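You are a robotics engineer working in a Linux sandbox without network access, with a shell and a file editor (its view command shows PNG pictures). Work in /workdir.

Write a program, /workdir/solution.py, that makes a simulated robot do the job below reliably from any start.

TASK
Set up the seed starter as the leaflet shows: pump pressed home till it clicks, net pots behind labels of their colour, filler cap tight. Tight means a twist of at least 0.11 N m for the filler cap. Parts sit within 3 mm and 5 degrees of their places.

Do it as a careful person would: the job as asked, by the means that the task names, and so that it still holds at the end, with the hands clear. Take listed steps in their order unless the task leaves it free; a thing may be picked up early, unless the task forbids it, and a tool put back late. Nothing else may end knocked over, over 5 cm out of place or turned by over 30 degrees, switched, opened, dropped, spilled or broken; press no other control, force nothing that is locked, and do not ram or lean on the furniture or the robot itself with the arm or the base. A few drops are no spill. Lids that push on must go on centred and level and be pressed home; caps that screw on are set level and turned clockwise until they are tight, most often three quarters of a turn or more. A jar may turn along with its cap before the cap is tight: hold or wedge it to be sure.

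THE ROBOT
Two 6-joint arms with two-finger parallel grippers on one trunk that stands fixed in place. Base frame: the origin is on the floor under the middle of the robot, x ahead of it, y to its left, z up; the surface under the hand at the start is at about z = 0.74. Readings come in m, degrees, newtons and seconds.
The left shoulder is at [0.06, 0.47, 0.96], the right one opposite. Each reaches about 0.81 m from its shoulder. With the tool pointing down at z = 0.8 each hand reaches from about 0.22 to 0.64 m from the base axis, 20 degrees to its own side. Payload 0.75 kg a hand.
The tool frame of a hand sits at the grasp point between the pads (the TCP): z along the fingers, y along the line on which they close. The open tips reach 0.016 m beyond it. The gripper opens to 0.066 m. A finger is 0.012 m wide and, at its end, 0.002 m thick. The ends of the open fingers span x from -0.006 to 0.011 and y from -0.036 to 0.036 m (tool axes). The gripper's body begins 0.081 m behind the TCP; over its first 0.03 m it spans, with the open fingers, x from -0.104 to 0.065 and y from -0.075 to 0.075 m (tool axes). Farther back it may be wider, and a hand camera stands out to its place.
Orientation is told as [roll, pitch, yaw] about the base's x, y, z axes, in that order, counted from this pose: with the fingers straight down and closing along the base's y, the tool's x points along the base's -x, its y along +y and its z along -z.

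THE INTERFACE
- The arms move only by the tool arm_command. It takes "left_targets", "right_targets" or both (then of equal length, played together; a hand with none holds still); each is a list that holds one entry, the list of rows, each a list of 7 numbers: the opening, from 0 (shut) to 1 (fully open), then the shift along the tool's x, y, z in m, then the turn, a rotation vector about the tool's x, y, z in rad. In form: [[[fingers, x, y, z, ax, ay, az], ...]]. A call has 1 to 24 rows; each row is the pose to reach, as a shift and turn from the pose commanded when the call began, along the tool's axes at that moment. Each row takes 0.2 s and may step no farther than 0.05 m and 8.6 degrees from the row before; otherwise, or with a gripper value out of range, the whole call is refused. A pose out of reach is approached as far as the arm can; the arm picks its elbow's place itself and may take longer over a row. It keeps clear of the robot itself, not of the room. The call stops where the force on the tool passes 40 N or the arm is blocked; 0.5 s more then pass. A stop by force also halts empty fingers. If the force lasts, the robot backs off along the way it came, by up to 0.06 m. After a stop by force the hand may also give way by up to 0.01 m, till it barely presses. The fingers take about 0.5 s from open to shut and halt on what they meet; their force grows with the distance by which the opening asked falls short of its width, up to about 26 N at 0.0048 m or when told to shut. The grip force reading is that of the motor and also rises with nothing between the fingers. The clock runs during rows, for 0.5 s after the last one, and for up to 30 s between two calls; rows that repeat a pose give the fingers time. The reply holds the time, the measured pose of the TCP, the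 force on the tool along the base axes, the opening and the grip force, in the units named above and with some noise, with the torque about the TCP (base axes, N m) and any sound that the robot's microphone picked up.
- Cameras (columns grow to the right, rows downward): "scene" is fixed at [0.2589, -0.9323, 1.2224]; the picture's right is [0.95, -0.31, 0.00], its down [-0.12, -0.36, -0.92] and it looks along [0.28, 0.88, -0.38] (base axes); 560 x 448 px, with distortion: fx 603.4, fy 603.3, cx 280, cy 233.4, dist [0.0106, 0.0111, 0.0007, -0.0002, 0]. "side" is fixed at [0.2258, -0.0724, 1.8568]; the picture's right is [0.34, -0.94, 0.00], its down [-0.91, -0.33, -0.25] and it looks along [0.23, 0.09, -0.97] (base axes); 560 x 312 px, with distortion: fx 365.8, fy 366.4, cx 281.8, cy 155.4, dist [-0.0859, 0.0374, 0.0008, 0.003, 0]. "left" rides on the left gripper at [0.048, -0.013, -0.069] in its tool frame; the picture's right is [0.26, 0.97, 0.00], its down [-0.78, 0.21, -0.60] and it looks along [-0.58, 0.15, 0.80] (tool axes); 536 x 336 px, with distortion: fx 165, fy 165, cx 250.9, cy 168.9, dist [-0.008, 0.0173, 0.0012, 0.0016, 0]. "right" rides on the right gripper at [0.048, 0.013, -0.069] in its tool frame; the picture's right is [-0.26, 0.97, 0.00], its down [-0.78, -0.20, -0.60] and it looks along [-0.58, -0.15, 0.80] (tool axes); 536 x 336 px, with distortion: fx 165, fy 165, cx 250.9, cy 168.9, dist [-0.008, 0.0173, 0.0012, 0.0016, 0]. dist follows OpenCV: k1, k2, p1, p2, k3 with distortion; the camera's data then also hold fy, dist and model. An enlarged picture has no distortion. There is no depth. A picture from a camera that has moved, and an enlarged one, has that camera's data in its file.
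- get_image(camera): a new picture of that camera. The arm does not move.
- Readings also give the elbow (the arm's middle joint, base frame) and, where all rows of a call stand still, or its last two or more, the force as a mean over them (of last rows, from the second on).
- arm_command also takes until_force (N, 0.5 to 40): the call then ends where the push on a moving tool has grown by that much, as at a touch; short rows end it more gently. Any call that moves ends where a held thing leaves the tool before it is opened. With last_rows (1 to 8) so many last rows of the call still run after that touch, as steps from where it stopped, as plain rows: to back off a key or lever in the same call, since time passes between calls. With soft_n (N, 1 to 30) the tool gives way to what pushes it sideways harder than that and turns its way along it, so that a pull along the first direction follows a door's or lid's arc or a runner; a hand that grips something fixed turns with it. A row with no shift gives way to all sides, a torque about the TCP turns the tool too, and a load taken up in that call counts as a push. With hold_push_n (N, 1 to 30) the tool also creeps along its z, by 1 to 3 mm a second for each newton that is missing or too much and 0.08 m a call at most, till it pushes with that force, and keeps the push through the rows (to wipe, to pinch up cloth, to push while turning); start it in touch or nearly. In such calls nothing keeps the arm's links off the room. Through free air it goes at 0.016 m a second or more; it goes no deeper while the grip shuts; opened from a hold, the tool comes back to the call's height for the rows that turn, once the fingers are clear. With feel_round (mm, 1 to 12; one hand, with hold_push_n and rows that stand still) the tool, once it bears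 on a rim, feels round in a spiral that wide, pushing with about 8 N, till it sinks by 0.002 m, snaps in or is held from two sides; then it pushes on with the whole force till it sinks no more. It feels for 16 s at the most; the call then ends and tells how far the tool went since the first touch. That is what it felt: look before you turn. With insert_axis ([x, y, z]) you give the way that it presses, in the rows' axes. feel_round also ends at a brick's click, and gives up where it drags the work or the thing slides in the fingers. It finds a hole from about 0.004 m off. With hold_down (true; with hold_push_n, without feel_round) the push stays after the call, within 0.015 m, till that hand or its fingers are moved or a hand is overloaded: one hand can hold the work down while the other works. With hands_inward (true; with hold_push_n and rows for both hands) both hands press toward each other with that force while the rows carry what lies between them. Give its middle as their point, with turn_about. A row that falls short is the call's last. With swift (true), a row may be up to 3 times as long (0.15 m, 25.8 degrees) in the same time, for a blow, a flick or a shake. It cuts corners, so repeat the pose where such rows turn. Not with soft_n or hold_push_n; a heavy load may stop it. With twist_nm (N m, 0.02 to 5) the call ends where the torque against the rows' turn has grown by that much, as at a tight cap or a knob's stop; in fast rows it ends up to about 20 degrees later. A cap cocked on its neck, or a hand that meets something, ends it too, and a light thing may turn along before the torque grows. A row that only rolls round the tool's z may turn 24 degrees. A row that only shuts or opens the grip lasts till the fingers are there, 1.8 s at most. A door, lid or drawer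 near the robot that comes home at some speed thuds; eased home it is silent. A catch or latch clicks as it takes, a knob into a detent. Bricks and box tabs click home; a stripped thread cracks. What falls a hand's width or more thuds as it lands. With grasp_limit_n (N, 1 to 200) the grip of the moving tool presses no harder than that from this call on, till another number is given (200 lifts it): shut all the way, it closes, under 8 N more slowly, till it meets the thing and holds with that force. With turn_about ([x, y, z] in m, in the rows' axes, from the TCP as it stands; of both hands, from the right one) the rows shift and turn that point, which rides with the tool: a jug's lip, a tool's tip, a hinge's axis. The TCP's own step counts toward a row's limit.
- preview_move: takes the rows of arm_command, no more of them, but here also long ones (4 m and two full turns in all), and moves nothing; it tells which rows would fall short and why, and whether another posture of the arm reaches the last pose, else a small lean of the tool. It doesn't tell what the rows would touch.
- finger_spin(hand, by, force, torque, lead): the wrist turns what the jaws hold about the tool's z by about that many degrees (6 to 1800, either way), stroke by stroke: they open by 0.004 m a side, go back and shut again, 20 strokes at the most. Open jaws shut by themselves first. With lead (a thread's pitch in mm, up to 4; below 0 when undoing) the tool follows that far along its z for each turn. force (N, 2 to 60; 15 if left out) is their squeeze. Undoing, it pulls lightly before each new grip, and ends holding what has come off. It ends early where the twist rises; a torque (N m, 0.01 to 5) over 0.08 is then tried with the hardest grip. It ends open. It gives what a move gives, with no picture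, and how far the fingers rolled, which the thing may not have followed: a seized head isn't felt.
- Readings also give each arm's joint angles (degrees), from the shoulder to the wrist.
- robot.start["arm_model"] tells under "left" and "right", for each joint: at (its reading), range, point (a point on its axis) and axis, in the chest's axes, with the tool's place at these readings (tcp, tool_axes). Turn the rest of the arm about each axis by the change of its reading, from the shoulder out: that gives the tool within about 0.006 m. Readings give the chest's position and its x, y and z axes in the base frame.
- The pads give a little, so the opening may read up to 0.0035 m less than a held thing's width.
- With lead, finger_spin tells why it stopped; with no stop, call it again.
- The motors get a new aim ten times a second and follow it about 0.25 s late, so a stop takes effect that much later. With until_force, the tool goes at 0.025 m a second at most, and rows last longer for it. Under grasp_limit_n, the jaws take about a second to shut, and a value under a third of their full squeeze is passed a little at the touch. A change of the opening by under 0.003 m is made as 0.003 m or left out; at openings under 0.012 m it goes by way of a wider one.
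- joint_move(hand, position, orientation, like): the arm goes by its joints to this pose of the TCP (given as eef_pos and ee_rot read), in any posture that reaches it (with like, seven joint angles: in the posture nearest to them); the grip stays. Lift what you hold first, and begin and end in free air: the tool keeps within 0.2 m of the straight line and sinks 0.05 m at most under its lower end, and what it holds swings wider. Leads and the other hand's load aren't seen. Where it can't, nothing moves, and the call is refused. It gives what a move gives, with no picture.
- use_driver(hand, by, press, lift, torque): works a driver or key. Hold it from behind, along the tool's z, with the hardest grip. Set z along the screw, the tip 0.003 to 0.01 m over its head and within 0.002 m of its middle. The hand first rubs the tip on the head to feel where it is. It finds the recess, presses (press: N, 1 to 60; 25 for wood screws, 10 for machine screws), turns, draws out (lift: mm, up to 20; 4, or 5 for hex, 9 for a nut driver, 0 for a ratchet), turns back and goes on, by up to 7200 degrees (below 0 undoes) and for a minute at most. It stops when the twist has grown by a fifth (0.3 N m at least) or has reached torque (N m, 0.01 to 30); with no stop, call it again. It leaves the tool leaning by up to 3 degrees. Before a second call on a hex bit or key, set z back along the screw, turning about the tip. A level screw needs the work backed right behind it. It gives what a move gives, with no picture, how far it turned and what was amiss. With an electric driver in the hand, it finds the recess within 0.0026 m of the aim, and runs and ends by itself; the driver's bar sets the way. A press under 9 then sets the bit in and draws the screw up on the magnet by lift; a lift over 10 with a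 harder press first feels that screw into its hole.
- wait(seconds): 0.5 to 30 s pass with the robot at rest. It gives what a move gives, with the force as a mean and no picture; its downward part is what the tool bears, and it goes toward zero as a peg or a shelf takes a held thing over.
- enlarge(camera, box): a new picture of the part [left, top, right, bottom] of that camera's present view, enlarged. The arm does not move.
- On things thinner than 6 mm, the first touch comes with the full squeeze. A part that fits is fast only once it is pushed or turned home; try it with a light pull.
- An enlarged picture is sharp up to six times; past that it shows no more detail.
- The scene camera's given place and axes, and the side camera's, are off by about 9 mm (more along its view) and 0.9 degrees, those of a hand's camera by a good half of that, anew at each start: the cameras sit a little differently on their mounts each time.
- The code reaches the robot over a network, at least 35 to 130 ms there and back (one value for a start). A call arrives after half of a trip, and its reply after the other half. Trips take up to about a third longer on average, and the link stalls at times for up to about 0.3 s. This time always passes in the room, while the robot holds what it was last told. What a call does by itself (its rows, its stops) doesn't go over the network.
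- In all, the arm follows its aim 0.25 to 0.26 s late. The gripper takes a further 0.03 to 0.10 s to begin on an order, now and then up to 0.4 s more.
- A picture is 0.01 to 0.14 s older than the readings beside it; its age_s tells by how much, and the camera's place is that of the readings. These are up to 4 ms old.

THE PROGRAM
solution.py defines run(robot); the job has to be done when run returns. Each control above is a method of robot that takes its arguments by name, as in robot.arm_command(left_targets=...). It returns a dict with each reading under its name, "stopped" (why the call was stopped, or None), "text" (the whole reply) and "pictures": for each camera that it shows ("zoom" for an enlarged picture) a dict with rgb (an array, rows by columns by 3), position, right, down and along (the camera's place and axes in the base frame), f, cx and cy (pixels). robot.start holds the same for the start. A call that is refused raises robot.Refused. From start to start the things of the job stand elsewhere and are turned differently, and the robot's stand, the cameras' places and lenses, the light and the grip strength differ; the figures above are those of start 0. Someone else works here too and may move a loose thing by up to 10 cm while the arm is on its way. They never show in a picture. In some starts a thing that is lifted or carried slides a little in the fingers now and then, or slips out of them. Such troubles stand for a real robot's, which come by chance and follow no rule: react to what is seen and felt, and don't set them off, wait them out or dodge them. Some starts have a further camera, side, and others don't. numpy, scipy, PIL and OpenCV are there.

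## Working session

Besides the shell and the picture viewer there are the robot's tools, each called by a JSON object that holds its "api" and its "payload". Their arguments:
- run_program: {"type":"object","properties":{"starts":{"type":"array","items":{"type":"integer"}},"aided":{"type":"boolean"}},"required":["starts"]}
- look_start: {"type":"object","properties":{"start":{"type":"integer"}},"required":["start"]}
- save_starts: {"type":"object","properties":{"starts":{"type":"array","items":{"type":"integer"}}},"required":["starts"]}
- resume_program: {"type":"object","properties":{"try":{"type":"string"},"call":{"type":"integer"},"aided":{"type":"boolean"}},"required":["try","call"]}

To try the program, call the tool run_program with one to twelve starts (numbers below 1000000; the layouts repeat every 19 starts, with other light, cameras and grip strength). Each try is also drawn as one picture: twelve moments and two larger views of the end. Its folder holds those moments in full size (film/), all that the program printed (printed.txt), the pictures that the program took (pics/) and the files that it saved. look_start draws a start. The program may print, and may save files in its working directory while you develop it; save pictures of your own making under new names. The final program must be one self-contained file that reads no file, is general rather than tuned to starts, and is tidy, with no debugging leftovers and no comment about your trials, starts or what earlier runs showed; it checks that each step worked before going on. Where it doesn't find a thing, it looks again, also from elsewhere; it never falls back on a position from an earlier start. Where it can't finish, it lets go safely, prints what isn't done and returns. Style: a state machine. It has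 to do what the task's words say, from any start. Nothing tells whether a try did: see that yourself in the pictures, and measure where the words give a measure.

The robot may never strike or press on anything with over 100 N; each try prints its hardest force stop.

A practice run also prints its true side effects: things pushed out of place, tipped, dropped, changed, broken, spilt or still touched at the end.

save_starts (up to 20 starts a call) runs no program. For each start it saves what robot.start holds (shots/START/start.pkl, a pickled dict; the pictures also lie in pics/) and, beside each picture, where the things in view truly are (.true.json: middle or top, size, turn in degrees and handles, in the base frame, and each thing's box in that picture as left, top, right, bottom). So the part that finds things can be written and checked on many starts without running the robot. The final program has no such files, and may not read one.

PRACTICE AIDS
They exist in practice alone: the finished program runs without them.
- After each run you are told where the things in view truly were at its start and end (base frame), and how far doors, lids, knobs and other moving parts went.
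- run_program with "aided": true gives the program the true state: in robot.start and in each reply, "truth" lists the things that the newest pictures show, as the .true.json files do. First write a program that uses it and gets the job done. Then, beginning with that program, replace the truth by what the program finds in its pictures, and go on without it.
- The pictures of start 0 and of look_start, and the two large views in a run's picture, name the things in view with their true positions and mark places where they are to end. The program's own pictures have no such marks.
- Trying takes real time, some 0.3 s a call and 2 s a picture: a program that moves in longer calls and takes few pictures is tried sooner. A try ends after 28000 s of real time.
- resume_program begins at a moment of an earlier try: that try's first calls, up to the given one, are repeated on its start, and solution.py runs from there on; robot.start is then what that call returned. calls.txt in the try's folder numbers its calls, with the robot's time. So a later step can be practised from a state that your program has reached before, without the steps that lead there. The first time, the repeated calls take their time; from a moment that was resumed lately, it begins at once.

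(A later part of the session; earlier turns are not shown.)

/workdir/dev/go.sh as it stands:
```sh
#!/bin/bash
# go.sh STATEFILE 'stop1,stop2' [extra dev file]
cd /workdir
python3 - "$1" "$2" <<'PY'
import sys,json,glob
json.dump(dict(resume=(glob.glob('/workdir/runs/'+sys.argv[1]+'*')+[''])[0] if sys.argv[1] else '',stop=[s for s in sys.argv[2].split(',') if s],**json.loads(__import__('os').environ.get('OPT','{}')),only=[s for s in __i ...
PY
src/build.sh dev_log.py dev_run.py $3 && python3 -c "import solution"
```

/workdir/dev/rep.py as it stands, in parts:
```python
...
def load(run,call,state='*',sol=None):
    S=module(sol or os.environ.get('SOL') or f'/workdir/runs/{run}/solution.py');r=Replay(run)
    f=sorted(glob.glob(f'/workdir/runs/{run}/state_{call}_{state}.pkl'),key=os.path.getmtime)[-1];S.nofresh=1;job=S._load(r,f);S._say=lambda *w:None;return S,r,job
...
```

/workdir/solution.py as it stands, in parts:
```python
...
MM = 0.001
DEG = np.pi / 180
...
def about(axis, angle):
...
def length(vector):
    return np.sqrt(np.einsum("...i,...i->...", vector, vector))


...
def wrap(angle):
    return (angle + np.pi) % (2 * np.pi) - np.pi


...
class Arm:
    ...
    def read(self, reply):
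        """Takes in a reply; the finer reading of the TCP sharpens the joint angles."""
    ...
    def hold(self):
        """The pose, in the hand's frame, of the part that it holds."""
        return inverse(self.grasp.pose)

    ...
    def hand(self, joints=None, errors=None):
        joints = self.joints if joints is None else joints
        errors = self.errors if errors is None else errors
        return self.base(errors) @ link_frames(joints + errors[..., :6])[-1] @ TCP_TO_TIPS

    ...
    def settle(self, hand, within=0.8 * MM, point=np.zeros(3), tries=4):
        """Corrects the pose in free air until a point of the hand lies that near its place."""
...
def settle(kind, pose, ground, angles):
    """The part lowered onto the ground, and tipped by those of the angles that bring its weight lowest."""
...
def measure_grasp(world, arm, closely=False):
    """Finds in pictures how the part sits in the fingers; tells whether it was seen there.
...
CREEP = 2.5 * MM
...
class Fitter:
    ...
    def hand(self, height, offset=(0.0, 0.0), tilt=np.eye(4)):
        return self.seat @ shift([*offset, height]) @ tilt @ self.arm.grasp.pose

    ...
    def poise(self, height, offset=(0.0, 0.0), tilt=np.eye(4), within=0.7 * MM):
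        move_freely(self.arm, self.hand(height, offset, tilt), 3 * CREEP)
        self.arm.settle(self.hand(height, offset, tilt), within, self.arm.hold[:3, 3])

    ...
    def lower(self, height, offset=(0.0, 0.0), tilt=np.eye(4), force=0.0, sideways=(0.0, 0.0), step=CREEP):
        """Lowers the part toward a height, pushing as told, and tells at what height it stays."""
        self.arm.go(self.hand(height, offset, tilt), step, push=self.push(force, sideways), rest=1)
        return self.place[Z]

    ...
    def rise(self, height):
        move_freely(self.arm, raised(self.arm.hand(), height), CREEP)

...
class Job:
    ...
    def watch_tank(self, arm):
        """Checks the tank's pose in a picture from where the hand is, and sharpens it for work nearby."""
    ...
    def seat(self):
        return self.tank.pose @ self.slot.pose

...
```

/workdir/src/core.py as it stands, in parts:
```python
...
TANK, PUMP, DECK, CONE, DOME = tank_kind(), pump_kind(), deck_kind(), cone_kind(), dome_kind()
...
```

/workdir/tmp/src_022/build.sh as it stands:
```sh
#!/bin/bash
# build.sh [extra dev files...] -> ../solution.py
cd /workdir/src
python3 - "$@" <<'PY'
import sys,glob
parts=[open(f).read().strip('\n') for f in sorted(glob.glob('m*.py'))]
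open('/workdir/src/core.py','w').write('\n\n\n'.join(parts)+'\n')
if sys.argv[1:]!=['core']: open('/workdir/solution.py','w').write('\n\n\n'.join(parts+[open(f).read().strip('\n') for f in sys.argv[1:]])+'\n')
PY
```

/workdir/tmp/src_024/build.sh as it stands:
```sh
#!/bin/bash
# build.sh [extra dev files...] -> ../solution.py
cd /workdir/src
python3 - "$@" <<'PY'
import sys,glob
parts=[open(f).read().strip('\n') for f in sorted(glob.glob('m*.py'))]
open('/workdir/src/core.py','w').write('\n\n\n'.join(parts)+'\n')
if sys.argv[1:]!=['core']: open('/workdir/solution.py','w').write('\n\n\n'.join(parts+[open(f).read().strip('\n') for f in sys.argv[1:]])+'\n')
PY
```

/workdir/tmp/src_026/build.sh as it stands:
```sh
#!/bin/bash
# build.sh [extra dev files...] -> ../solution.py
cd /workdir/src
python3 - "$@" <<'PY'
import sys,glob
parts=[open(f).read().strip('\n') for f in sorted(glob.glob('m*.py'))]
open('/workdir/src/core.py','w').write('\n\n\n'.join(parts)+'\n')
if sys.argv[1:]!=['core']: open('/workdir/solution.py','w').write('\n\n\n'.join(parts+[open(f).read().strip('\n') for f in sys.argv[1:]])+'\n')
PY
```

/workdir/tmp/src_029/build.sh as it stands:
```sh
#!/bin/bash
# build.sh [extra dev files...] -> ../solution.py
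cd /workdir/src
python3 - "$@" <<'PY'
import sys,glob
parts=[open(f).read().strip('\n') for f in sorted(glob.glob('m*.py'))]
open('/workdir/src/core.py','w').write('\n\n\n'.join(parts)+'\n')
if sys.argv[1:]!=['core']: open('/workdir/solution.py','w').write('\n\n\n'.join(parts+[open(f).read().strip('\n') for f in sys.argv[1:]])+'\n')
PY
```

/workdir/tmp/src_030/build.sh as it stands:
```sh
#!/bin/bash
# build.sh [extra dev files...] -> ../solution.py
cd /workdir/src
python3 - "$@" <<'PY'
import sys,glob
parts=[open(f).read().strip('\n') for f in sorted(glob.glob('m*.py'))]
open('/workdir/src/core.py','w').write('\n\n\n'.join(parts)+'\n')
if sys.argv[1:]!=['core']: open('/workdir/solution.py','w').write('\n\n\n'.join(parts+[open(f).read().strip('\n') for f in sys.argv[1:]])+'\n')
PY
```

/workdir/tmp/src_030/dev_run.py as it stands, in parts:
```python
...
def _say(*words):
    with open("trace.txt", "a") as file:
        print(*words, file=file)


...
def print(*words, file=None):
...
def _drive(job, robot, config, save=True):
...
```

```bash
cd /workdir; cat > dev/nudge2.py <<'E'
import pickle,sys,glob,numpy as np,collections
tot=collections.Counter();ev=collections.Counter();lines=[]
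for f in sorted(glob.glob('/workdir/tmp/truth_*.pkl')):
    R=pickle.load(open(f,'rb'))
    for a,b in zip(R,R[1:]):
        tank=[t for t in b[4] if t[0]=='seed starter tank']
        def seated(t): return (('net pot' in t[0] and abs(t[1][2]-.803)<.0015) or (t[0]=='peat cone' and abs(t[1][2]-.808)<.0015)) and t[3]<3 and t[1][0]<.36 and abs(t[1][1])<.12
        S=[t for t in a[4] if seated(t)]
        if not S or b[1] not in('arm_command','wait'): continue
        tot[b[2]]+=1
        ch=[]
        for t in S:
            m=[u for u in b[4] if u[0]==t[0]]
            if not m: continue
            u=min(m,key=lambda u:np.linalg.norm(np.subtract(u[1],t[1])))
            d=np.subtract(u[1],t[1])*1000; dy=(u[2]-t[2]+180)%360-180
            if np.abs(d).max()>40: continue
            if np.abs(d).max()>1.5 or abs(dy)>2: ch.append((t[0][:6],round(t[1][1]*1000),d.round().astype(int).tolist(),dy))
        if ch:
            ev[b[2]]+=1
            if 'dome' in b[2] :
                dz=lambda row:[ (np.array(t[1])*1000).round().astype(int).tolist() for t in row[4] if t[0]=='sprouting dome' and t[1][0]<.36 and abs(t[1][1])<.12 and t[1][2]>.8325]
                lines.append(f"{f[19:-4]} #{b[0]} {b[2]} {dz(a)}->{dz(b)} {ch}")
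for k in tot:
    if ev[k]: print(k,ev[k],tot[k])
print(len(lines));print('\n'.join(lines[:70]))
E
dev/L dev/nudge2.py | cut -c1-220
```

```text
secure purple net pot 1 148
secure orange net pot 1 148
secure peat cone 2 351
fit dome 27 1078
secure dome 2 339
fit filler cap 1 222
secure filler cap 1 4595
fit lamp post 15 693
carry lamp hood 1 155
29
022_start50 #559 fit dome [[289, -78, 837]]->[[287, -78, 833]] [('orange', -78, [-2, -1, 0], 0.0), ('peat c', -78, [-2, 0, 0], 0.0)]
022_start50 #563 fit dome [[287, -78, 835]]->[[290, -77, 835]] [('orange', -78, [3, 0, 0], 1.0), ('peat c', -78, [2, 1, 0], 1.0)]
022_start51 #600 fit dome [[280, 0, 835]]->[[280, 1, 835]] [('peat c', -2, [0, 2, 0], -1.0)]
022_start54 #630 fit dome [[341, 67, 836]]->[[340, 66, 834]] [('orange', 68, [-1, -2, 0], 1.0)]
022_start55 #540 fit dome [[326, 69, 846]]->[[325, 69, 835]] [('peat c', 68, [2, -1, 0], 2.0)]
023_start59 #588 fit dome [[281, 61, 843]]->[[282, 60, 837]] [('green ', 59, [2, 1, 0], -1.0), ('peat c', 60, [2, 0, 0], 0.0)]
023_start59 #589 fit dome [[282, 60, 837]]->[[280, 58, 833]] [('green ', 60, [-2, -2, 0], 1.0), ('peat c', 60, [-2, -1, 0], 0.0)]
023_start61 #513 fit dome [[284, -66, 834]]->[[284, -70, 834]] [('peat c', -67, [0, -3, 0], 0.0), ('orange', -67, [-1, -3, 0], -1.0)]
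023_start71 #549 fit dome [[329, -48, 836]]->[[329, -49, 833]] [('green ', -48, [-2, -1, 0], 0.0)]
023_start71 #550 fit dome [[329, -49, 833]]->[[329, -47, 834]] [('green ', -49, [1, 2, 0], 0.0), ('peat c', -48, [1, 2, 0], 0.0)]
023_start72 #654 fit dome [[276, 65, 833]]->[[277, 67, 835]] [('peat c', 66, [0, 2, 0], 0.0)]
023_start72 #658 secure dome []->[] [('green ', 66, [-1, -2, 0], -1.0)]
027_start157 #519 fit dome [[279, -63, 835]]->[[276, -63, 835]] [('orange', -63, [-2, 0, 0], 0.0), ('peat c', -62, [-2, 0, 0], -1.0)]
027_start165 #519 fit dome [[282, -67, 845]]->[[282, -67, 835], [303, 35, 843]] [('green ', 62, [3, 15, 30], -37.0), ('purple', -2, [-1, 10, 25], 4.0), ('peat c', -66, [0, 0, 0], 39.0), ('orange', -67, [-1, 1, 0], -4.0),
027_start168 #467 fit dome [[337, -60, 847]]->[[337, -60, 837]] [('green ', -61, [2, 1, 0], 0.0)]
028_start174 #552 fit dome [[285, -70, 834]]->[[286, -68, 834]] [('peat c', -71, [1, 2, 0], 1.0)]
028_start174 #554 fit dome [[285, -70, 833]]->[[284, -71, 833]] [('peat c', -70, [-2, -1, 0], 0.0)]
028_start180 #839 secure dome [[286, 63, 834]]->[] [('green ', 62, [-2, 1, 0], 2.0), ('peat c', 64, [-2, -1, 0], 1.0)]
028_start180 #893 fit dome [[287, -64, 846]]->[[287, -64, 837]] [('orange', -65, [2, 1, 0], 0.0)]
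028_start188 #622 fit dome [[338, -14, 835]]->[[339, -12, 835]] [('peat c', -13, [0, 2, 0], 0.0)]
028_start188 #652 fit dome [[340, 54, 837]]->[[338, 53, 835]] [('orange', 53, [-2, 0, 0], -1.0)]
029_start194 #487 fit dome [[288, -6, 836]]->[[286, -5, 835]] [('peat c', -5, [-2, 0, 0], 0.0)]
029_start194 #521 fit dome [[287, -68, 837]]->[[286, -69, 835]] [('peat c', -67, [-2, -1, 0], 0.0)]
029_start196 #608 fit dome [[283, 7, 847]]->[[283, 7, 837]] [('purple', 5, [1, 2, 0], 0.0)]
029_start196 #611 fit dome [[281, 7, 834]]->[[282, 7, 834]] [('peat c', 7, [0, 2, 0], 2.0)]
029_start200 #555 fit dome [[297, 6, 845]]->[[298, 7, 837]] [('purple', 8, [2, 0, 0], -1.0)]
029_start200 #588 fit dome [[300, -57, 833]]->[[299, -58, 834]] [('orange', -56, [-2, -1, 0], 2.0)]
029_start204 #417 fit dome [[335, -45, 845]]->[[336, -44, 837]] [('green ', -47, [0, 2, 0], 0.0)]
029_start204 #420 fit dome [[333, -46, 833]]->[[334, -47, 833]] [('peat c', -46, [0, -2, 0], 0.0)]
```

```bash
cd /workdir; cat > dev/nudge3.py <<'E'
import pickle,sys,glob,numpy as np,collections
D=[];P=[];K=[];T=[];H=collections.defaultdict(list)
for f in sorted(glob.glob('/workdir/tmp/truth_*.pkl')):
    R=pickle.load(open(f,'rb'))
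    last=None
    for r in R:
        if r[2].startswith('check lamp post'): last=r
        if r[2]=='fit dome':
            for t in r[4]:
                if t[0]=='sprouting dome' and t[1][0]<.36 and abs(t[1][1])<.12 and t[1][2]>.8325:
                    p=[u for u in r[4] if 'net pot' in u[0]]
                    if p:
                        u=min(p,key=lambda u:np.linalg.norm(np.subtract(u[1],t[1])[:2]))
                        H[round(t[1][2]*1000)-832].append(np.subtract(t[1],u[1])[:2]*1000)
    rows=[r for r in R if sum(t[0]=='sprouting dome' and abs(t[1][2]-.832)<.0015 for t in r[4])==3 and sum('net pot' in t[0] for t in r[4])==3 and any(t[0]=='grow deck' for t in r[4]) and any(t[0]=='seed starter tank' for t in r[4])]
    if not rows: continue
    r=rows[0]
    deck=[t for t in r[4] if t[0]=='grow deck'][0]; tank=[t for t in r[4] if t[0]=='seed starter tank'][0]
    y=np.radians(tank[2]); T.append((np.subtract(deck[1],tank[1])[:2]*1000-np.array([22*np.sin(y),-22*np.cos(y)])))
    for t in r[4]:
        if t[0]=='sprouting dome':
            u=min([u for u in r[4] if 'net pot' in u[0]],key=lambda u:np.linalg.norm(np.subtract(u[1],t[1])))
            D.append(np.subtract(t[1],u[1])[:2]*1000)
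            c=min([u for u in r[4] if 'peat' in u[0]],key=lambda u:np.linalg.norm(np.subtract(u[1],t[1])))
            K.append(np.subtract(c[1],u[1])[:2]*1000)
            if 'purple' in u[0]: P.append(np.subtract(u[1],deck[1])[:2]*1000)
for n,X in (('dome-pot',D),('cone-pot',K),('pot-deck',P),('deck-tank',T)):
    X=np.array(X);print(n,len(X),X.mean(0).round(2),X.std(0).round(2),collections.Counter(np.linalg.norm(X,axis=1).round(1 if n!='deck-tank' else 0).tolist()))
for h in sorted(H):
    X=np.array(H[h]);
    if h<30: print(h,len(X),X.std(0).round(2),np.linalg.norm(X,axis=1).max().round(1))
E
dev/L dev/nudge3.py | cut -c1-220
```

```text
dome-pot 108 [-0.03 -0.11] [0.52 0.6 ] Counter({1.0: 55, 0.0: 46, 1.4: 7})
cone-pot 108 [-0.13  0.07] [0.71 0.89] Counter({1.0: 51, 1.4: 35, 0.0: 17, 2.0: 4, 2.2: 1})
pot-deck 36 [-0.11  0.14] [0.57 0.54] Counter({0.0: 17, 1.0: 15, 1.4: 4})
deck-tank 36 [-0.13 -0.1 ] [0.48 0.62] Counter({1.0: 18, 0.0: 16, 2.0: 2})
1 90 [0.5 0.7] 2.2
2 143 [0.56 0.65] 2.0
3 171 [0.59 0.67] 2.2
4 68 [0.64 0.74] 2.2
5 31 [0.47 0.57] 1.4
6 6 [0.58 0.47] 1.4
7 1 [0. 0.] 1.0
10 4 [1.92 2.24] 4.2
11 4 [ 8.55 11.45] 33.6
12 9 [1.33 1.2 ] 2.8
13 33 [0.76 0.88] 2.2
14 39 [0.9  0.91] 2.2
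15 22 [0.86 0.82] 2.2
16 5 [1.17 1.02] 2.2
21 1 [0. 0.] 0.0
22 5 [1.33 0.75] 2.8
23 58 [1.22 0.9 ] 3.2
24 161 [1.1  0.98] 4.1
25 121 [1.02 1.08] 3.2
26 70 [1.28 1.25] 4.2
27 22 [1.53 1.15] 3.6
28 5 [0.98 0.75] 2.2
29 1 [0. 0.] 1.4
```

```bash
cd /workdir
cat src/dev_x.py; cat src/ma_looking.py | sed -n 1,164p
```

```text
def experiment(job, robot):
    np.set_printoptions(suppress=True, linewidth=200)
    move, arm, slot = job.move, job.move.arm, job.slot
    job.carry()
    twin = inverse(move.berth.pose) @ move.pose
    job.watch_tank(arm)
    fitter = Fitter(arm, job.tank.pose @ slot.pose @ twin)
    fitter.poise(20 * MM)
    _say("poised", (fitter.place / MM).round(1))
    close_up(arm, job.part)
    for h, f in [(16, 0), (13, 0), (10, 0), (7, 0), (4, 0), (1, 0), (-2, 0), (-2, 5), (-2, 10), (-2, 15), (-2, 20), (-2, 25)]:
        fitter.lower(h * MM, force=f)
        _say("        ", arm.reply[arm.side + "_contact_force"], [l for l in arm.reply["text"].split("\n") if "ound" in l or "click" in l], list(k for k in arm.reply if "sound" in k))
    close_up(arm, job.part)
    _truth_line(job, robot)
    let_go(arm, move.berth.opening(arm.grasp))
    close_up(arm, job.part)
    _truth_line(job, robot)
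# ------------------------------------------------------------------------------- looking

REST_POSTURE = np.array([0, -25, 105, 0, 85, 0]) * DEG
CORNERS = np.array([(1, 1), (-1, -1), (1, -1), (-1, 1)])
SURVEY_POINTS = [(0.28, 0.36), (0.41, 0.36), (0.54, 0.36), (0.67, 0.36),
                 (0.67, 0.1), (0.54, 0.1), (0.41, 0.1), (0.28, 0.1)]


def give_way(world, arm):
    """Takes the other arm to its rest, so that this one has the table to itself."""
    for other in world.arms:
        if other is not arm and np.abs(other.joints - REST_POSTURE).max() > 10 * DEG:
            world.travel(other, REST_POSTURE)


def nearest_arm(world, point):
    return min(world.arms, key=lambda arm: length(arm.shoulder[:3, 3] - point) + bool(arm.held))


def look_at(world, arm, point, distances, field, earlier=(), toward=UP, weight=1.0):
    """A picture of a point, from about a given direction and unlike earlier ones; None if there is no way."""
    give_way(world, arm)
    joints, ways = viewpoints(arm, point, distances)
    cost = strain(joints) + weight * np.arccos(np.clip(ways @ toward, -1, 1))
    unlike = [length(joints - view.joints) for view in earlier if view.arm is arm]
    cost += -2 * np.minimum(np.min(unlike, 0), 1.5) if unlike else 0.3 * journey(arm, joints)
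    return snap(arm, point, field) if visit(world, arm, joints, cost) else None


def survey(world, toward=UP):
    """Overlapping pictures of the whole table."""
    views = []
    for arm in world.arms:
        give_way(world, arm)
        for x, y in SURVEY_POINTS:
            point = np.array([x, np.copysign(y, arm.shoulder[Y, 3]), TABLE_TOP])
            joints, ways = viewpoints(arm, point, [0.33, 0.38])
            cost = (strain(joints) + 4 * np.arccos(np.clip(ways @ toward, -1, 1)) + 0.5 * journey(arm, joints)
                    + 4 * arm.camera(joints)[:, X, X] ** 2)
            if visit(world, arm, joints, cost):
                views.append(snap(arm, point, 0.3))
    return views


def sight(world, view, thing, covariance, radius=0.0, pose=None):
    """The best fit of a part within a radius of where it is expected."""
    tracer = Tracer(view, thing.kind.mesh, world.others(thing))
    expected = inverse(view.pose) @ (thing.pose if pose is None else pose)
    starts = [expected] + [tracer.search(expected, radius * part) for part in (0.4, 1.0) if radius]
    return max((tracer.fit(start, expected, covariance) for start in starts), key=lambda sighting: sighting.merit)


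def best_of_lookalikes(world, view, thing, sighting):
    """A sighting, or that of a pose which looks much the same if it fits clearly better."""
    poses = [sighting.pose @ change for change in thing.kind.lookalikes]
    near = partial(spread, level=4 * MM, height=2 * MM, lean=3 * DEG, yaw=3 * DEG)
    rivals = [sight(world, view, thing, near(pose, apply(pose, thing.kind.mesh.centre)), 5 * MM, pose)
              for pose in poses if not world.phantom(thing.kind, pose)]
    return max([sighting, *rivals], key=lambda each: each.merit + 11 * (each is sighting))


def sight_resting(world, view, thing):
    """The best fit of a loose part near where it is believed to be; one that lies may have tipped to another rest."""
    kind, heading = thing.kind, np.arctan2(thing.pose[Y, Z], thing.pose[X, Z])
    lies = thing.points[:, Z].min() < MAT_TOP + 4 * MM and lean_of(thing.pose) > 45 * DEG
    tipped = [world.settled(kind, planar(*thing.centre[:2], MAT_TOP, heading) @ rest) for rest in kind.rests
              if lies and 6 * DEG < abs(lean_of(rest) - lean_of(thing.pose)) < 25 * DEG]
    sightings = [sight(world, view, thing, resting_spread(world, kind, pose), 10 * MM, pose)
                 for pose in [thing.pose, *tipped]]
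    return best_of_lookalikes(world, view, thing, max(sightings, key=lambda sighting: sighting.merit))


def sight_in_all(world, views, thing, pose, covariance, radius, margin=0.0):
    """A part's pose from several pictures in turn; None unless most of them show it."""
    shown = 0
    for view in views:
        drift = spread(pose, apply(pose, thing.kind.mesh.centre), 0.5 * MM, 0.5 * MM, 0.2 * DEG, 0.2 * DEG)
        sighting = sight(world, view, thing, covariance + drift, 2 * MM if shown else radius, pose)
        if credible(sighting, thing.kind) and sighting.match > thing.kind.least_match + margin:
            pose, shown = sighting.pose, shown + 1
            covariance = np.linalg.inv(np.linalg.inv(covariance + drift) + 0.5 * sighting.information)
    return pose if shown > len(views) / 2 else None


def close_up(arm, thing):
    return snap(arm, thing.centre, 2 * thing.kind.mesh.radius + 30 * MM)


def measure_grasp(world, arm, closely=False):
    """Finds in pictures how the part sits in the fingers; tells whether it was seen there.

    Behind another part or before one of its own colour, a faint outline where it is expected has to do.
    """
    thing, faint = arm.held, None
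    views = [close_up(arm, thing)]
    if closely and thing.kind.mesh.radius > 50 * MM:
        views.append(snap(arm, thing.pose[:3, 3] + 10 * MM * UP, 70 * MM))
    for looseness, swings in ((1.0, [0]), (3.0, [0, 15, -15, 30, -30, 50, -50, 70, -70, 90, -90])):
        play = np.array([2 * MM * looseness, 0.6 * MM, 2 * MM * looseness, 1.2 * DEG, 3 * DEG * looseness, 1.2 * DEG])
        holds = [about(Y, swing * DEG) @ arm.hold @ slip for swing in swings for slip in [np.eye(4), *thing.kind.slips]]
        spreads = [transport(hold) @ np.diag(play ** 2) @ transport(hold).T for hold in holds]
        sightings = [sight(world, views[0], thing, covariance, 5 * MM * looseness, arm.hand() @ hold)
                     for hold, covariance in zip(holds, spreads)]
        best = int(np.argmax([sighting.merit + 5 * (sighting is sightings[0]) for sighting in sightings]))
        if credible(sightings[best], thing.kind):
            pose = sight_in_all(world, views, thing, sightings[best].pose, spreads[best], 0) if views[1:] else None
            thing.pose = sightings[best].pose if pose is None else pose
            arm.grasp = replace(arm.grasp, pose=inverse(thing.pose) @ arm.hand())
            return True
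        faint = faint or sightings[0]
    moved = length(apply(faint.pose, thing.kind.mesh.centre) - thing.centre)
    return faint.match > 0.6 * thing.kind.least_match and moved < 3 * MM


def look_around(world, point, count, field, farther=0.0):
    """Pictures of a point from several sides."""
    views, distances = [], np.array([0.9 * field + 0.06, 1.1 * field + 0.08]) + farther
    for _ in range(count):
        view = look_at(world, nearest_arm(world, point), point, distances, field, views, weight=3.0)
        views += [view] if view else []
    return views


def look_over(world, tank):
    """Pictures of the tank from its four corners, slanted so as to see under the hood."""
    point, ways = tank.centre + 50 * MM * UP, unit(np.c_[CORNERS * 0.6, np.ones(4)]) @ tank.pose[:3, :3].T
    views = [look_at(world, nearest_arm(world, point + way), point, [0.26, 0.32], 0.22, toward=way, weight=4.0)
             for way in ways[np.argsort(ways[:, Y])]]
    return [view for view in views if view]


def hunt(world, kind, tank):
    """Looks closely on and around the tank for a part that the surveys have not shown."""
    bearers = [tank, *tank.riders]
    views = look_around(world, tank.centre, 4, 0.22)
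    chart = Chart(world, views, bearers)
    found = chart.find(kind, 1, 0.12, chart.guesses_on(kind, bearers), 13 * MM)
    for aside in CORNERS * [0.12, 0.08]:
        if not found:
            views += look_around(world, apply(tank.pose, np.r_[aside, 0]), 2, 0.26)
            chart = Chart(world, views)
            found = chart.find(kind, 1, 0.08, chart.guesses(kind, 14, kind.rests + kind.props))
    return found[0] if found else None


def label_hues(world, view, tank):
    """For each label along the tank's x axis, how its colour differs from that of the wall above and below it."""
    def chroma(place, heights):
        points = apply(tank.pose, grid(place * HOLE_PITCH + np.arange(-18, 19, 3), [-64.5], heights) * MM)
        hidden = [thing.kind.mesh.hides((inverse(thing.pose) @ view.pose)[:3, 3], apply(inverse(thing.pose), points))
                  for thing in world.things]
        pixels = view.pixels(apply(inverse(view.pose), points))[None]
        weights = sample(view.clear, pixels)[0] * ~np.any(hidden, 0)
        return weights @ sample(view.chroma(), pixels)[0] / (weights.sum() + 5)

    return np.array([chroma(place, np.arange(20, 43, 2)) - chroma(place, [6, 9, 53, 56]) for place in (-1, 0, 1)])


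def label_order(hues):
    """The order of the pots' colours that suits the labels' hues clearly better than any other, or None."""
    scores = {order: np.sum(hues * unit(np.array([COLOURS[colour][:2] for colour in order])))
              for order in permutations(POT_COLOURS)}
    best, second = sorted(scores, key=scores.get, reverse=True)[:2]
    return best if scores[best] > scores[second] + 0.15 else None
```

```bash
cd /workdir; cat > src/dev_x.py <<'E'
_all_slots = leaflet_slots


def leaflet_slots(labels):
    slots = _all_slots(labels)
    return [slots[i] for i in (1, 2, 3, 5, 8)]


def _near(robot, name, point):
    mine = [t for t in robot.truth if name in t["name"]]
    return min(mine, key=lambda t: length((np.array(t["centre"]) - point)[:2])) if mine else None


def _state(robot, point):
    return {t["name"] + str(i): t for i, t in enumerate(robot.truth) if length((np.array(t["centre"]) - point)[:2]) < 0.1}


def experiment(job, robot):
    _drive(job, robot, dict(stop=["fit dome"]), save=False)
    if job.state != "fit":
        return
    arm, rng = job.move.arm, np.random.default_rng(robot.count)
    job.watch_tank(arm)
    fitter = job.fitter()
    point = fitter.seat[:3, 3]
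    events = 0

    def brief():
        pot, cone, dome, deck = (_near(robot, n, point) for n in ("net pot", "peat", "dome", "deck"))
        other = [t for t in robot.truth if "net pot" in t["name"] and t is not pot and t["centre"][0] < 0.4]
        other = min(other, key=lambda t: length(np.array(t["centre"]) - point)) if other else pot
        return pot, cone, dome, deck, other

    for cycle in range(130):
        radius, angle = rng.uniform(0, 2.6) * MM, rng.uniform(0, 2 * np.pi)
        offset, tilt = radius * np.array([np.cos(angle), np.sin(angle)]), about(Z, rng.uniform(-8, 8) * DEG)
        if cycle % 6 == 5:
            fitter.poise(30 * MM, within=3 * MM)
            measure_grasp(job.world, arm)
            job.tank_just_seen = True
            job.watch_tank(arm)
            fitter = job.fitter()
        stages = [("poise", lambda: fitter.poise(17 * MM, offset, tilt)),
                  ("enter", lambda: fitter.lower(2 * MM, offset, tilt, step=1.6 * CREEP)),
                  ("settle", lambda: arm.settle(fitter.hand(MM, offset, tilt), 0.6 * MM, arm.hold[:3, 3], 3)),
                  ("rise", lambda: fitter.rise(17 * MM))]
        line = "C%d #%d off %.1f" % (cycle, robot.count, radius / MM)
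        for name, act in stages:
            before = brief()
            try:
                act()
            except Trouble as trouble:
                line += " TROUBLE " + str(trouble)
            after = brief()
            pot, cone, dome, deck, other = after
            force = arm.reply[arm.side + "_contact_force"]
            rel = ((np.array(dome["centre"]) - pot["centre"]) / MM - [0, 0, 29]).round().astype(int)
            line += " | %s %s t%d F%s" % (name, rel.tolist(), dome["tilt"], np.round(force).astype(int).tolist())
            jumps = [(b["name"], a["centre"], b["centre"], a["yaw"], b["yaw"], b["tilt"]) for a, b in zip(before, after)
                     if b is not dome and (length(np.subtract(a["centre"], b["centre"])) > 4.5 * MM or abs(wrap((a["yaw"] - b["yaw"]) * DEG)) > 6 * DEG)]
            if jumps:
                events += 1
                line += "\nEVENT %s %s\n" % (name, jumps)
        _say(line)
        pot, cone, dome, deck, other = brief()
        if abs(arm.width - arm.grasp.width) > 5 * MM or pot["tilt"] > 4 or abs(pot["centre"][2] - .803) > .003 or deck["tilt"] > 1 or events > 6 \
                or length((np.array(pot["centre"]) - dome["centre"])[:2]) > 0.012:
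            break
    _say("END after", cycle, "cycles, events", events)
E
dev/go.sh '' '' dev_x.py; python3 - <<'E'
import re
s=open('/workdir/solution.py').read()
print(len(s), s.count('def experiment'))
E
cat dev/smoke.py | head -60
```

```text
{"resume": "", "stop": [], "only": []}
139089 1
"""smoke.py TAG RUN[:first:last[:states]] ... : runs each logged state once with the current dev solution on a lenient replay; reports crashes and changed outcomes"""
import rep,vw,sys,os,cv2,traceback,pickle,time
cv2.setNumThreads(1)
class Lenient(rep.Replay):
    def __getattr__(s,name):
        if name not in('arm_command','enlarge','wait','joint_move'): raise AttributeError(name)
        def call(**k):
            C=s.L['calls'];i=s.count;s.made+=1
            if s.made>400: raise rep.End()
            if name=='enlarge':
                i=next((j for j in range(i,len(C)) if C[j][0]=='enlarge' and C[j][1]['camera']==k['camera']),None)
                if i is None: raise rep.End()
                s.count=i+1
            elif i<min(len(C),s.until) and C[i][0]!='enlarge': s.count+=1
            else: i=max(j for j in range(min(i,len(C))) if C[j][0]!='enlarge')
            r=dict(C[i][2]);r['pictures']={c:{**p,'rgb':cv2.imdecode(p['rgb'],1)} for c,p in r['pictures'].items()};return r
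        return call
S=rep.module('/workdir/solution.py');S._say=lambda *w:None;hit=set()
M=sys.monitoring;M.use_tool_id(1,'c')
def line(code,n):
    if code.co_filename=='/workdir/solution.py': hit.add(n)
    return M.DISABLE
M.register_callback(1,M.events.LINE,line);M.set_events(1,M.events.LINE)
for a in sys.argv[2:]:
    run,*rest=a.split(':');r=Lenient(run);st=vw.states(run);t0=time.time();n=0
    first,last=(int(rest[0]),int(rest[1])) if rest else (0,9999)
    for (c,_,f),(c2,_,f2) in zip(st,st[1:]):
        name=os.path.basename(f)[:-4].split('_',2)[2];then=os.path.basename(f2)[:-4].split('_',2)[2]
        if not first<=c<=last or rest[2:] and name not in rest[2].split(','): continue
        job=S._load(r,f);r.until,r.made,r.sights=c2,0,[];n+=1
        try: got=getattr(job,job.state)()
        except S.Trouble as e: got='T:'+str(e)
        except rep.End: got='end'
        except Exception: got='CRASH '+traceback.format_exc(limit=-2)
        if got!=then and not(got[:2]=='T:' and then in('recover','retry')): print(run[-3:],c,name,job.part and job.part.kind.name,'was',then,'now',got,flush=True)
    print(run,n,'states %.0fs'%(time.time()-t0),flush=True)
    pickle.dump(hit,open(f'/workdir/tmp/hit_{sys.argv[1]}.pkl','wb'))
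```

```bash
cd /workdir; python3 - <<'E'
p='/workdir/src/dev_x.py';s=open(p).read()
s=s.replace("""            job.watch_tank(arm)
            fitter = job.fitter()
        stages""","""            try:
                job.watch_tank(arm)
            except Trouble:
                pass
            fitter = job.fitter()
        stages""")
open(p,'w').write(s)
E
dev/go.sh '' '' dev_x.py
```

```text
{"resume": "", "stop": [], "only": []}
```

{"api": "run_program", "payload": {"starts": [165,221,190,191,194,196,200,204], "aided": true}}

```text
start 165: the program ran to its end; ended at 1005 s after 823 calls; force stops 0; side effects: starter dome0 is still touched; picture: runs/031_start165/film.png
truly, at the start (base frame, m): seed starter tank middle [0.629, -0.063, 0.791], turned -93.0 degrees; grow deck middle [0.413, -0.022, 0.756], turned 171.0 degrees; green net pot middle [0.51, 0.215, 0.77], turned -90.0 degrees; peat cone middle [0.512, 0.057, 0.772], turned -126.0 degrees; sprouting dome middle [0.341, -0.248, 0.759], turned -97.0 degrees; purple net pot middle [0.51, 0.29, 0.77], turned -90.0 degrees; peat cone middle [0.677, 0.285, 0.772], turned -119.0 degrees; sprouting dome middle [0.468, -0.289, 0.767], turned 157.0 degrees; orange net pot middle [0.51, 0.14, 0.77], turned -90.0 degrees; peat cone middle [0.604, 0.318, 0.772], turned 68.0 degrees; sprouting dome middle [0.261, -0.306, 0.759], turned -126.0 degrees; lamp post middle [0.525, -0.22, 0.819], turned -90.0 degrees; lamp hood middle [0.621, -0.336, 0.759], turned -88.0 degrees; water pump middle [0.422, 0.137, 0.763], turned 79.0 degrees; filler cap middle [0.435, 0.225, 0.756], turned -90.0 degrees; green potting mat middle [0.545, -0.04, 0.751], turned -90.0 degrees
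truly, at the end (base frame, m): seed starter tank middle [0.299, -0.001, 0.783], turned -91.0 degrees; grow deck middle [0.276, -0.001, 0.804], turned 89.0 degrees; green net pot middle [0.276, 0.063, 0.808], turned -152.0 degrees; peat cone middle [0.275, 0.063, 0.813], turned 79.0 degrees; sprouting dome middle [0.274, 0.059, 0.841], turned 58.0 degrees; purple net pot middle [0.276, -0.002, 0.803], turned 0.0 degrees; peat cone middle [0.677, 0.285, 0.772], turned -119.0 degrees; sprouting dome middle [0.468, -0.289, 0.767], turned 157.0 degrees; orange net pot middle [0.51, 0.14, 0.77], turned -90.0 degrees; peat cone middle [0.604, 0.318, 0.772], turned 68.0 degrees; sprouting dome middle [0.261, -0.306, 0.759], turned -126.0 degrees; lamp post middle [0.525, -0.22, 0.819], turned -90.0 degrees; lamp hood middle [0.62, -0.336, 0.759], turned -88.0 degrees; water pump middle [0.354, 0.32, 0.763], turned -104.0 degrees; filler cap middle [0.435, 0.225, 0.756], turned -90.0 degrees; green potting mat middle [0.544, -0.04, 0.751], turned -90.0 degrees

start 221: the program ran to its end; ended at 523 s after 325 calls; force stops 0; side effects: starter dome0 is still touched; picture: runs/031_start221/film.png
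truly, at the start (base frame, m): seed starter tank middle [0.577, -0.04, 0.791], turned -90.0 degrees; grow deck middle [0.336, 0.046, 0.753], turned 167.0 degrees; green net pot middle [0.51, 0.215, 0.77], turned -90.0 degrees; peat cone middle [0.568, 0.159, 0.772], turned -14.0 degrees; sprouting dome middle [0.31, -0.202, 0.759], turned -53.0 degrees; purple net pot middle [0.51, 0.29, 0.77], turned -90.0 degrees; peat cone middle [0.623, 0.223, 0.772], turned 54.0 degrees; sprouting dome middle [0.354, -0.301, 0.759], turned 39.0 degrees; orange net pot middle [0.51, 0.14, 0.77], turned -90.0 degrees; peat cone middle [0.63, 0.315, 0.772], turned 140.0 degrees; sprouting dome middle [0.463, -0.232, 0.767], turned -120.0 degrees; lamp post middle [0.525, -0.22, 0.819], turned -90.0 degrees; lamp hood middle [0.685, -0.338, 0.759], turned -6.0 degrees; water pump middle [0.418, 0.141, 0.763], turned 6.0 degrees; filler cap middle [0.435, 0.225, 0.756], turned -90.0 degrees; green potting mat middle [0.545, -0.04, 0.751], turned -90.0 degrees
truly, at the end (base frame, m): seed starter tank middle [0.309, -0.015, 0.783], turned -92.0 degrees; grow deck middle [0.287, -0.015, 0.804], turned 89.0 degrees; green net pot middle [0.289, 0.049, 0.807], turned -31.0 degrees; peat cone middle [0.288, 0.048, 0.812], turned -144.0 degrees; sprouting dome middle [0.289, 0.046, 0.844], turned 164.0 degrees; purple net pot middle [0.287, -0.014, 0.803], turned -120.0 degrees; peat cone middle [0.623, 0.223, 0.772], turned 54.0 degrees; sprouting dome middle [0.354, -0.301, 0.759], turned 39.0 degrees; orange net pot middle [0.51, 0.14, 0.77], turned -90.0 degrees; peat cone middle [0.63, 0.315, 0.772], turned 140.0 degrees; sprouting dome middle [0.463, -0.232, 0.767], turned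 -120.0 degrees; lamp post middle [0.525, -0.22, 0.819], turned -90.0 degrees; lamp hood middle [0.684, -0.338, 0.759], turned -6.0 degrees; water pump middle [0.418, 0.144, 0.763], turned 83.0 degrees; filler cap middle [0.435, 0.225, 0.756], turned -90.0 degrees; green potting mat middle [0.545, -0.04, 0.751], turned -90.0 degrees

start 190: the program ran to its end; ended at 1371 s after 1097 calls; force stops 0; side effects: starter dome0 is still touched; picture: runs/031_start190/film.png
truly, at the start (base frame, m): seed starter tank middle [0.577, -0.04, 0.791], turned -90.0 degrees; grow deck middle [0.44, -0.04, 0.756], turned -90.0 degrees; green net pot middle [0.51, 0.215, 0.77], turned -90.0 degrees; peat cone middle [0.66, 0.12, 0.772], turned -111.0 degrees; sprouting dome middle [0.255, -0.226, 0.759], turned -157.0 degrees; purple net pot middle [0.498, 0.295, 0.77], turned -123.0 degrees; peat cone middle [0.456, 0.362, 0.764], turned 35.0 degrees; sprouting dome middle [0.297, -0.129, 0.759], turned -33.0 degrees; orange net pot middle [0.504, 0.156, 0.77], turned -5.0 degrees; peat cone middle [0.585, 0.327, 0.772], turned 133.0 degrees; sprouting dome middle [0.468, -0.262, 0.767], turned -84.0 degrees; lamp post middle [0.525, -0.22, 0.819], turned -90.0 degrees; lamp hood middle [0.589, -0.38, 0.759], turned 72.0 degrees; water pump middle [0.435, 0.135, 0.771], turned -90.0 degrees; filler cap middle [0.435, 0.225, 0.756], turned -90.0 degrees; green potting mat middle [0.545, -0.04, 0.751], turned -90.0 degrees
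truly, at the end (base frame, m): seed starter tank middle [0.286, 0.003, 0.783], turned -87.0 degrees; grow deck middle [0.263, 0.001, 0.804], turned 93.0 degrees; green net pot middle [0.26, 0.065, 0.806], turned -144.0 degrees; peat cone middle [0.66, 0.12, 0.772], turned -112.0 degrees; sprouting dome middle [0.261, 0.062, 0.848], turned 107.0 degrees; purple net pot middle [0.262, 0.001, 0.803], turned -152.0 degrees; peat cone middle [0.259, 0.063, 0.811], turned 116.0 degrees; sprouting dome middle [0.436, -0.359, 0.767], turned -51.0 degrees; orange net pot middle [0.504, 0.156, 0.77], turned -5.0 degrees; peat cone middle [0.585, 0.327, 0.772], turned 133.0 degrees; sprouting dome middle [0.468, -0.262, 0.767], turned -84.0 degrees; lamp post middle [0.525, -0.22, 0.819], turned -90.0 degrees; lamp hood middle [0.589, -0.38, 0.759], turned 72.0 degrees; water pump middle [0.435, 0.135, 0.771], turned -90.0 degrees; filler cap middle [0.435, 0.225, 0.756], turned -90.0 degrees; green potting mat middle [0.544, -0.04, 0.751], turned -90.0 degrees

start 191: the program ran to its end; ended at 1030 s after 803 calls; force stops 0; side effects: starter dome1 is still touched; picture: runs/031_start191/film.png
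truly, at the start (base frame, m): seed starter tank middle [0.576, 0.053, 0.791], turned -90.0 degrees; grow deck middle [0.439, 0.054, 0.756], turned -90.0 degrees; green net pot middle [0.522, 0.302, 0.77], turned -153.0 degrees; peat cone middle [0.561, 0.248, 0.772], turned -89.0 degrees; sprouting dome middle [0.257, 0.025, 0.759], turned -117.0 degrees; purple net pot middle [0.51, 0.384, 0.77], turned -90.0 degrees; peat cone middle [0.635, 0.326, 0.772], turned -122.0 degrees; sprouting dome middle [0.469, -0.139, 0.767], turned -63.0 degrees; orange net pot middle [0.509, 0.234, 0.77], turned -90.0 degrees; peat cone middle [0.668, 0.406, 0.772], turned -166.0 degrees; sprouting dome middle [0.447, -0.242, 0.767], turned -171.0 degrees; lamp post middle [0.523, -0.126, 0.819], turned -90.0 degrees; lamp hood middle [0.577, -0.321, 0.759], turned -85.0 degrees; water pump middle [0.434, 0.229, 0.771], turned -90.0 degrees; filler cap middle [0.435, 0.319, 0.756], turned -90.0 degrees; green potting mat middle [0.544, 0.053, 0.751], turned -90.0 degrees
truly, at the end (base frame, m): seed starter tank middle [0.31, -0.001, 0.783], turned -91.0 degrees; grow deck middle [0.288, -0.002, 0.804], turned 89.0 degrees; green net pot middle [0.29, 0.062, 0.805], turned -64.0 degrees; peat cone middle [0.289, 0.062, 0.81], turned 115.0 degrees; sprouting dome middle [0.358, -0.279, 0.759], turned -68.0 degrees; purple net pot middle [0.289, -0.001, 0.803], turned 142.0 degrees; peat cone middle [0.634, 0.326, 0.772], turned -122.0 degrees; sprouting dome middle [0.289, 0.061, 0.848], turned 55.0 degrees; orange net pot middle [0.508, 0.233, 0.77], turned -90.0 degrees; peat cone middle [0.667, 0.406, 0.772], turned -166.0 degrees; sprouting dome middle [0.447, -0.242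, 0.767], turned -171.0 degrees; lamp post middle [0.522, -0.127, 0.819], turned -90.0 degrees; lamp hood middle [0.576, -0.321, 0.759], turned -85.0 degrees; water pump middle [0.433, 0.229, 0.771], turned -90.0 degrees; filler cap middle [0.434, 0.319, 0.756], turned -90.0 degrees; green potting mat middle [0.541, 0.053, 0.751], turned -90.0 degrees

start 194: the program ran to its end; ended at 628 s after 459 calls; force stops 0; side effects: starter dome1 is still touched; picture: runs/031_start194/film.png
truly, at the start (base frame, m): seed starter tank middle [0.573, 0.012, 0.791], turned -90.0 degrees; grow deck middle [0.436, 0.013, 0.756], turned -90.0 degrees; green net pot middle [0.507, 0.267, 0.77], turned -90.0 degrees; peat cone middle [0.686, 0.225, 0.772], turned 92.0 degrees; sprouting dome middle [0.304, 0.037, 0.759], turned 78.0 degrees; purple net pot middle [0.502, 0.378, 0.77], turned -127.0 degrees; peat cone middle [0.622, 0.368, 0.772], turned -170.0 degrees; sprouting dome middle [0.411, -0.219, 0.767], turned -92.0 degrees; orange net pot middle [0.507, 0.192, 0.77], turned -90.0 degrees; peat cone middle [0.623, 0.317, 0.772], turned 21.0 degrees; sprouting dome middle [0.435, -0.358, 0.767], turned -100.0 degrees; lamp post middle [0.52, -0.168, 0.819], turned -90.0 degrees; lamp hood middle [0.601, -0.362, 0.759], turned -52.0 degrees; water pump middle [0.432, 0.188, 0.771], turned -90.0 degrees; filler cap middle [0.412, 0.294, 0.756], turned -108.0 degrees; green potting mat middle [0.541, 0.012, 0.751], turned -90.0 degrees
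truly, at the end (base frame, m): seed starter tank middle [0.311, -0.003, 0.783], turned -90.0 degrees; grow deck middle [0.288, -0.004, 0.804], turned 90.0 degrees; green net pot middle [0.288, 0.06, 0.806], turned -78.0 degrees; peat cone middle [0.686, 0.225, 0.772], turned 92.0 degrees; sprouting dome middle [0.583, 0.235, 0.767], turned -145.0 degrees; purple net pot middle [0.289, -0.004, 0.803], turned 145.0 degrees; peat cone middle [0.621, 0.368, 0.772], turned -170.0 degrees; sprouting dome middle [0.29, 0.063, 0.847], turned -152.0 degrees; orange net pot middle [0.507, 0.192, 0.77], turned -90.0 degrees; peat cone middle [0.287, 0.059, 0.81], turned -84.0 degrees; sprouting dome middle [0.435, -0.358, 0.767], turned -100.0 degrees; lamp post middle [0.52, -0.168, 0.819], turned -90.0 degrees; lamp hood middle [0.601, -0.362, 0.759], turned -52.0 degrees; water pump middle [0.432, 0.188, 0.771], turned -90.0 degrees; filler cap middle [0.412, 0.294, 0.756], turned -108.0 degrees; green potting mat middle [0.54, 0.012, 0.751], turned -90.0 degrees

start 196: the program ran to its end; ended at 733 s after 525 calls; force stops 0; side effects: starter dome0 is still touched; picture: runs/031_start196/film.png
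truly, at the start (base frame, m): seed starter tank middle [0.577, 0.06, 0.791], turned -90.0 degrees; grow deck middle [0.44, 0.06, 0.756], turned -90.0 degrees; green net pot middle [0.51, 0.315, 0.77], turned -90.0 degrees; peat cone middle [0.688, 0.247, 0.772], turned -161.0 degrees; sprouting dome middle [0.332, 0.008, 0.759], turned 4.0 degrees; purple net pot middle [0.51, 0.39, 0.77], turned -90.0 degrees; peat cone middle [0.619, 0.301, 0.772], turned 80.0 degrees; sprouting dome middle [0.44, -0.2, 0.767], turned -90.0 degrees; orange net pot middle [0.51, 0.24, 0.77], turned -90.0 degrees; peat cone middle [0.65, 0.428, 0.772], turned 87.0 degrees; sprouting dome middle [0.24, -0.045, 0.759], turned 87.0 degrees; lamp post middle [0.525, -0.12, 0.819], turned -90.0 degrees; lamp hood middle [0.418, -0.357, 0.757], turned -144.0 degrees; water pump middle [0.443, 0.262, 0.763], turned 131.0 degrees; filler cap middle [0.435, 0.325, 0.756], turned -90.0 degrees; green potting mat middle [0.545, 0.06, 0.751], turned -90.0 degrees
truly, at the end (base frame, m): seed starter tank middle [0.303, 0.005, 0.783], turned -89.0 degrees; grow deck middle [0.28, 0.004, 0.804], turned 91.0 degrees; green net pot middle [0.279, 0.068, 0.808], turned -33.0 degrees; peat cone middle [0.688, 0.247, 0.772], turned -161.0 degrees; sprouting dome middle [0.277, 0.063, 0.842], turned -157.0 degrees; purple net pot middle [0.28, 0.004, 0.803], turned 178.0 degrees; peat cone middle [0.28, 0.067, 0.813], turned -66.0 degrees; sprouting dome middle [0.44, -0.2, 0.767], turned -90.0 degrees; orange net pot middle [0.51, 0.24, 0.77], turned -90.0 degrees; peat cone middle [0.65, 0.428, 0.772], turned 87.0 degrees; sprouting dome middle [0.544, -0.213, 0.767], turned 11.0 degrees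; lamp post middle [0.525, -0.12, 0.819], turned -90.0 degrees; lamp hood middle [0.418, -0.357, 0.757], turned -144.0 degrees; water pump middle [0.443, 0.262, 0.763], turned 131.0 degrees; filler cap middle [0.435, 0.325, 0.756], turned -90.0 degrees; green potting mat middle [0.544, 0.06, 0.751], turned -90.0 degrees

start 200: the program ran to its end; ended at 900 s after 712 calls; force stops 0; side effects: starter dome1 is still touched; picture: runs/031_start200/film.png
truly, at the start (base frame, m): seed starter tank middle [0.577, 0.01, 0.791], turned -90.0 degrees; grow deck middle [0.381, 0.041, 0.755], turned 111.0 degrees; green net pot middle [0.51, 0.265, 0.77], turned -90.0 degrees; peat cone middle [0.601, 0.227, 0.772], turned -178.0 degrees; sprouting dome middle [0.355, -0.142, 0.759], turned 168.0 degrees; purple net pot middle [0.51, 0.34, 0.77], turned -90.0 degrees; peat cone middle [0.581, 0.374, 0.772], turned -14.0 degrees; sprouting dome middle [0.452, -0.111, 0.767], turned -170.0 degrees; orange net pot middle [0.521, 0.199, 0.77], turned 145.0 degrees; peat cone middle [0.728, 0.281, 0.752], turned 79.0 degrees; sprouting dome middle [0.277, -0.274, 0.759], turned 122.0 degrees; lamp post middle [0.525, -0.17, 0.819], turned -90.0 degrees; lamp hood middle [0.582, -0.335, 0.759], turned 177.0 degrees; water pump middle [0.455, 0.187, 0.763], turned 68.0 degrees; filler cap middle [0.435, 0.275, 0.756], turned -90.0 degrees; green potting mat middle [0.545, 0.01, 0.751], turned -90.0 degrees
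truly, at the end (base frame, m): seed starter tank middle [0.32, 0.003, 0.783], turned -89.0 degrees; grow deck middle [0.297, 0.002, 0.804], turned 91.0 degrees; green net pot middle [0.295, 0.066, 0.806], turned -40.0 degrees; peat cone middle [0.296, 0.066, 0.811], turned -122.0 degrees; sprouting dome middle [0.426, -0.256, 0.767], turned 121.0 degrees; purple net pot middle [0.297, 0.002, 0.803], turned 154.0 degrees; peat cone middle [0.581, 0.374, 0.772], turned -14.0 degrees; sprouting dome middle [0.295, 0.063, 0.844], turned -37.0 degrees; orange net pot middle [0.521, 0.199, 0.77], turned 145.0 degrees; peat cone middle [0.728, 0.281, 0.752], turned 79.0 degrees; sprouting dome middle [0.277, -0.274, 0.759], turned 122.0 degrees; lamp post middle [0.525, -0.17, 0.819], turned -90.0 degrees; lamp hood middle [0.582, -0.335, 0.759], turned 177.0 degrees; water pump middle [0.455, 0.187, 0.763], turned -6.0 degrees; filler cap middle [0.435, 0.275, 0.756], turned -90.0 degrees; green potting mat middle [0.545, 0.01, 0.751], turned -90.0 degrees

start 204: the program ran to its end; ended at 515 s after 328 calls; force stops 0; side effects: starter dome2 is still touched; picture: runs/031_start204/film.png
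truly, at the start (base frame, m): seed starter tank middle [0.554, 0.039, 0.791], turned 158.0 degrees; grow deck middle [0.326, 0.154, 0.748], turned -93.0 degrees; green net pot middle [0.574, 0.268, 0.77], turned 57.0 degrees; peat cone middle [0.579, -0.105, 0.772], turned 11.0 degrees; sprouting dome middle [0.504, -0.118, 0.767], turned 22.0 degrees; purple net pot middle [0.56, 0.34, 0.77], turned -90.0 degrees; peat cone middle [0.596, 0.412, 0.764], turned -149.0 degrees; sprouting dome middle [0.373, -0.329, 0.759], turned -77.0 degrees; orange net pot middle [0.56, 0.19, 0.77], turned -90.0 degrees; peat cone middle [0.679, 0.366, 0.772], turned 141.0 degrees; sprouting dome middle [0.272, -0.156, 0.759], turned -129.0 degrees; lamp post middle [0.575, -0.17, 0.819], turned -90.0 degrees; lamp hood middle [0.534, -0.325, 0.759], turned 96.0 degrees; water pump middle [0.485, 0.185, 0.771], turned -90.0 degrees; filler cap middle [0.485, 0.275, 0.756], turned -90.0 degrees; green potting mat middle [0.595, 0.01, 0.751], turned -90.0 degrees
truly, at the end (base frame, m): seed starter tank middle [0.315, 0.018, 0.783], turned 90.0 degrees; grow deck middle [0.336, 0.018, 0.804], turned -90.0 degrees; green net pot middle [0.336, -0.046, 0.807], turned 63.0 degrees; peat cone middle [0.337, -0.048, 0.812], turned 160.0 degrees; sprouting dome middle [0.504, -0.118, 0.767], turned 22.0 degrees; purple net pot middle [0.336, 0.017, 0.803], turned 43.0 degrees; peat cone middle [0.596, 0.412, 0.764], turned -149.0 degrees; sprouting dome middle [0.373, -0.329, 0.759], turned -77.0 degrees; orange net pot middle [0.56, 0.19, 0.77], turned -90.0 degrees; peat cone middle [0.679, 0.366, 0.772], turned 141.0 degrees; sprouting dome middle [0.335, -0.049, 0.842],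 turned -89.0 degrees; lamp post middle [0.575, -0.17, 0.819], turned -90.0 degrees; lamp hood middle [0.534, -0.325, 0.759], turned 96.0 degrees; water pump middle [0.485, 0.185, 0.771], turned -90.0 degrees; filler cap middle [0.485, 0.275, 0.756], turned -90.0 degrees; green potting mat middle [0.594, 0.01, 0.751], turned -90.0 degrees
```

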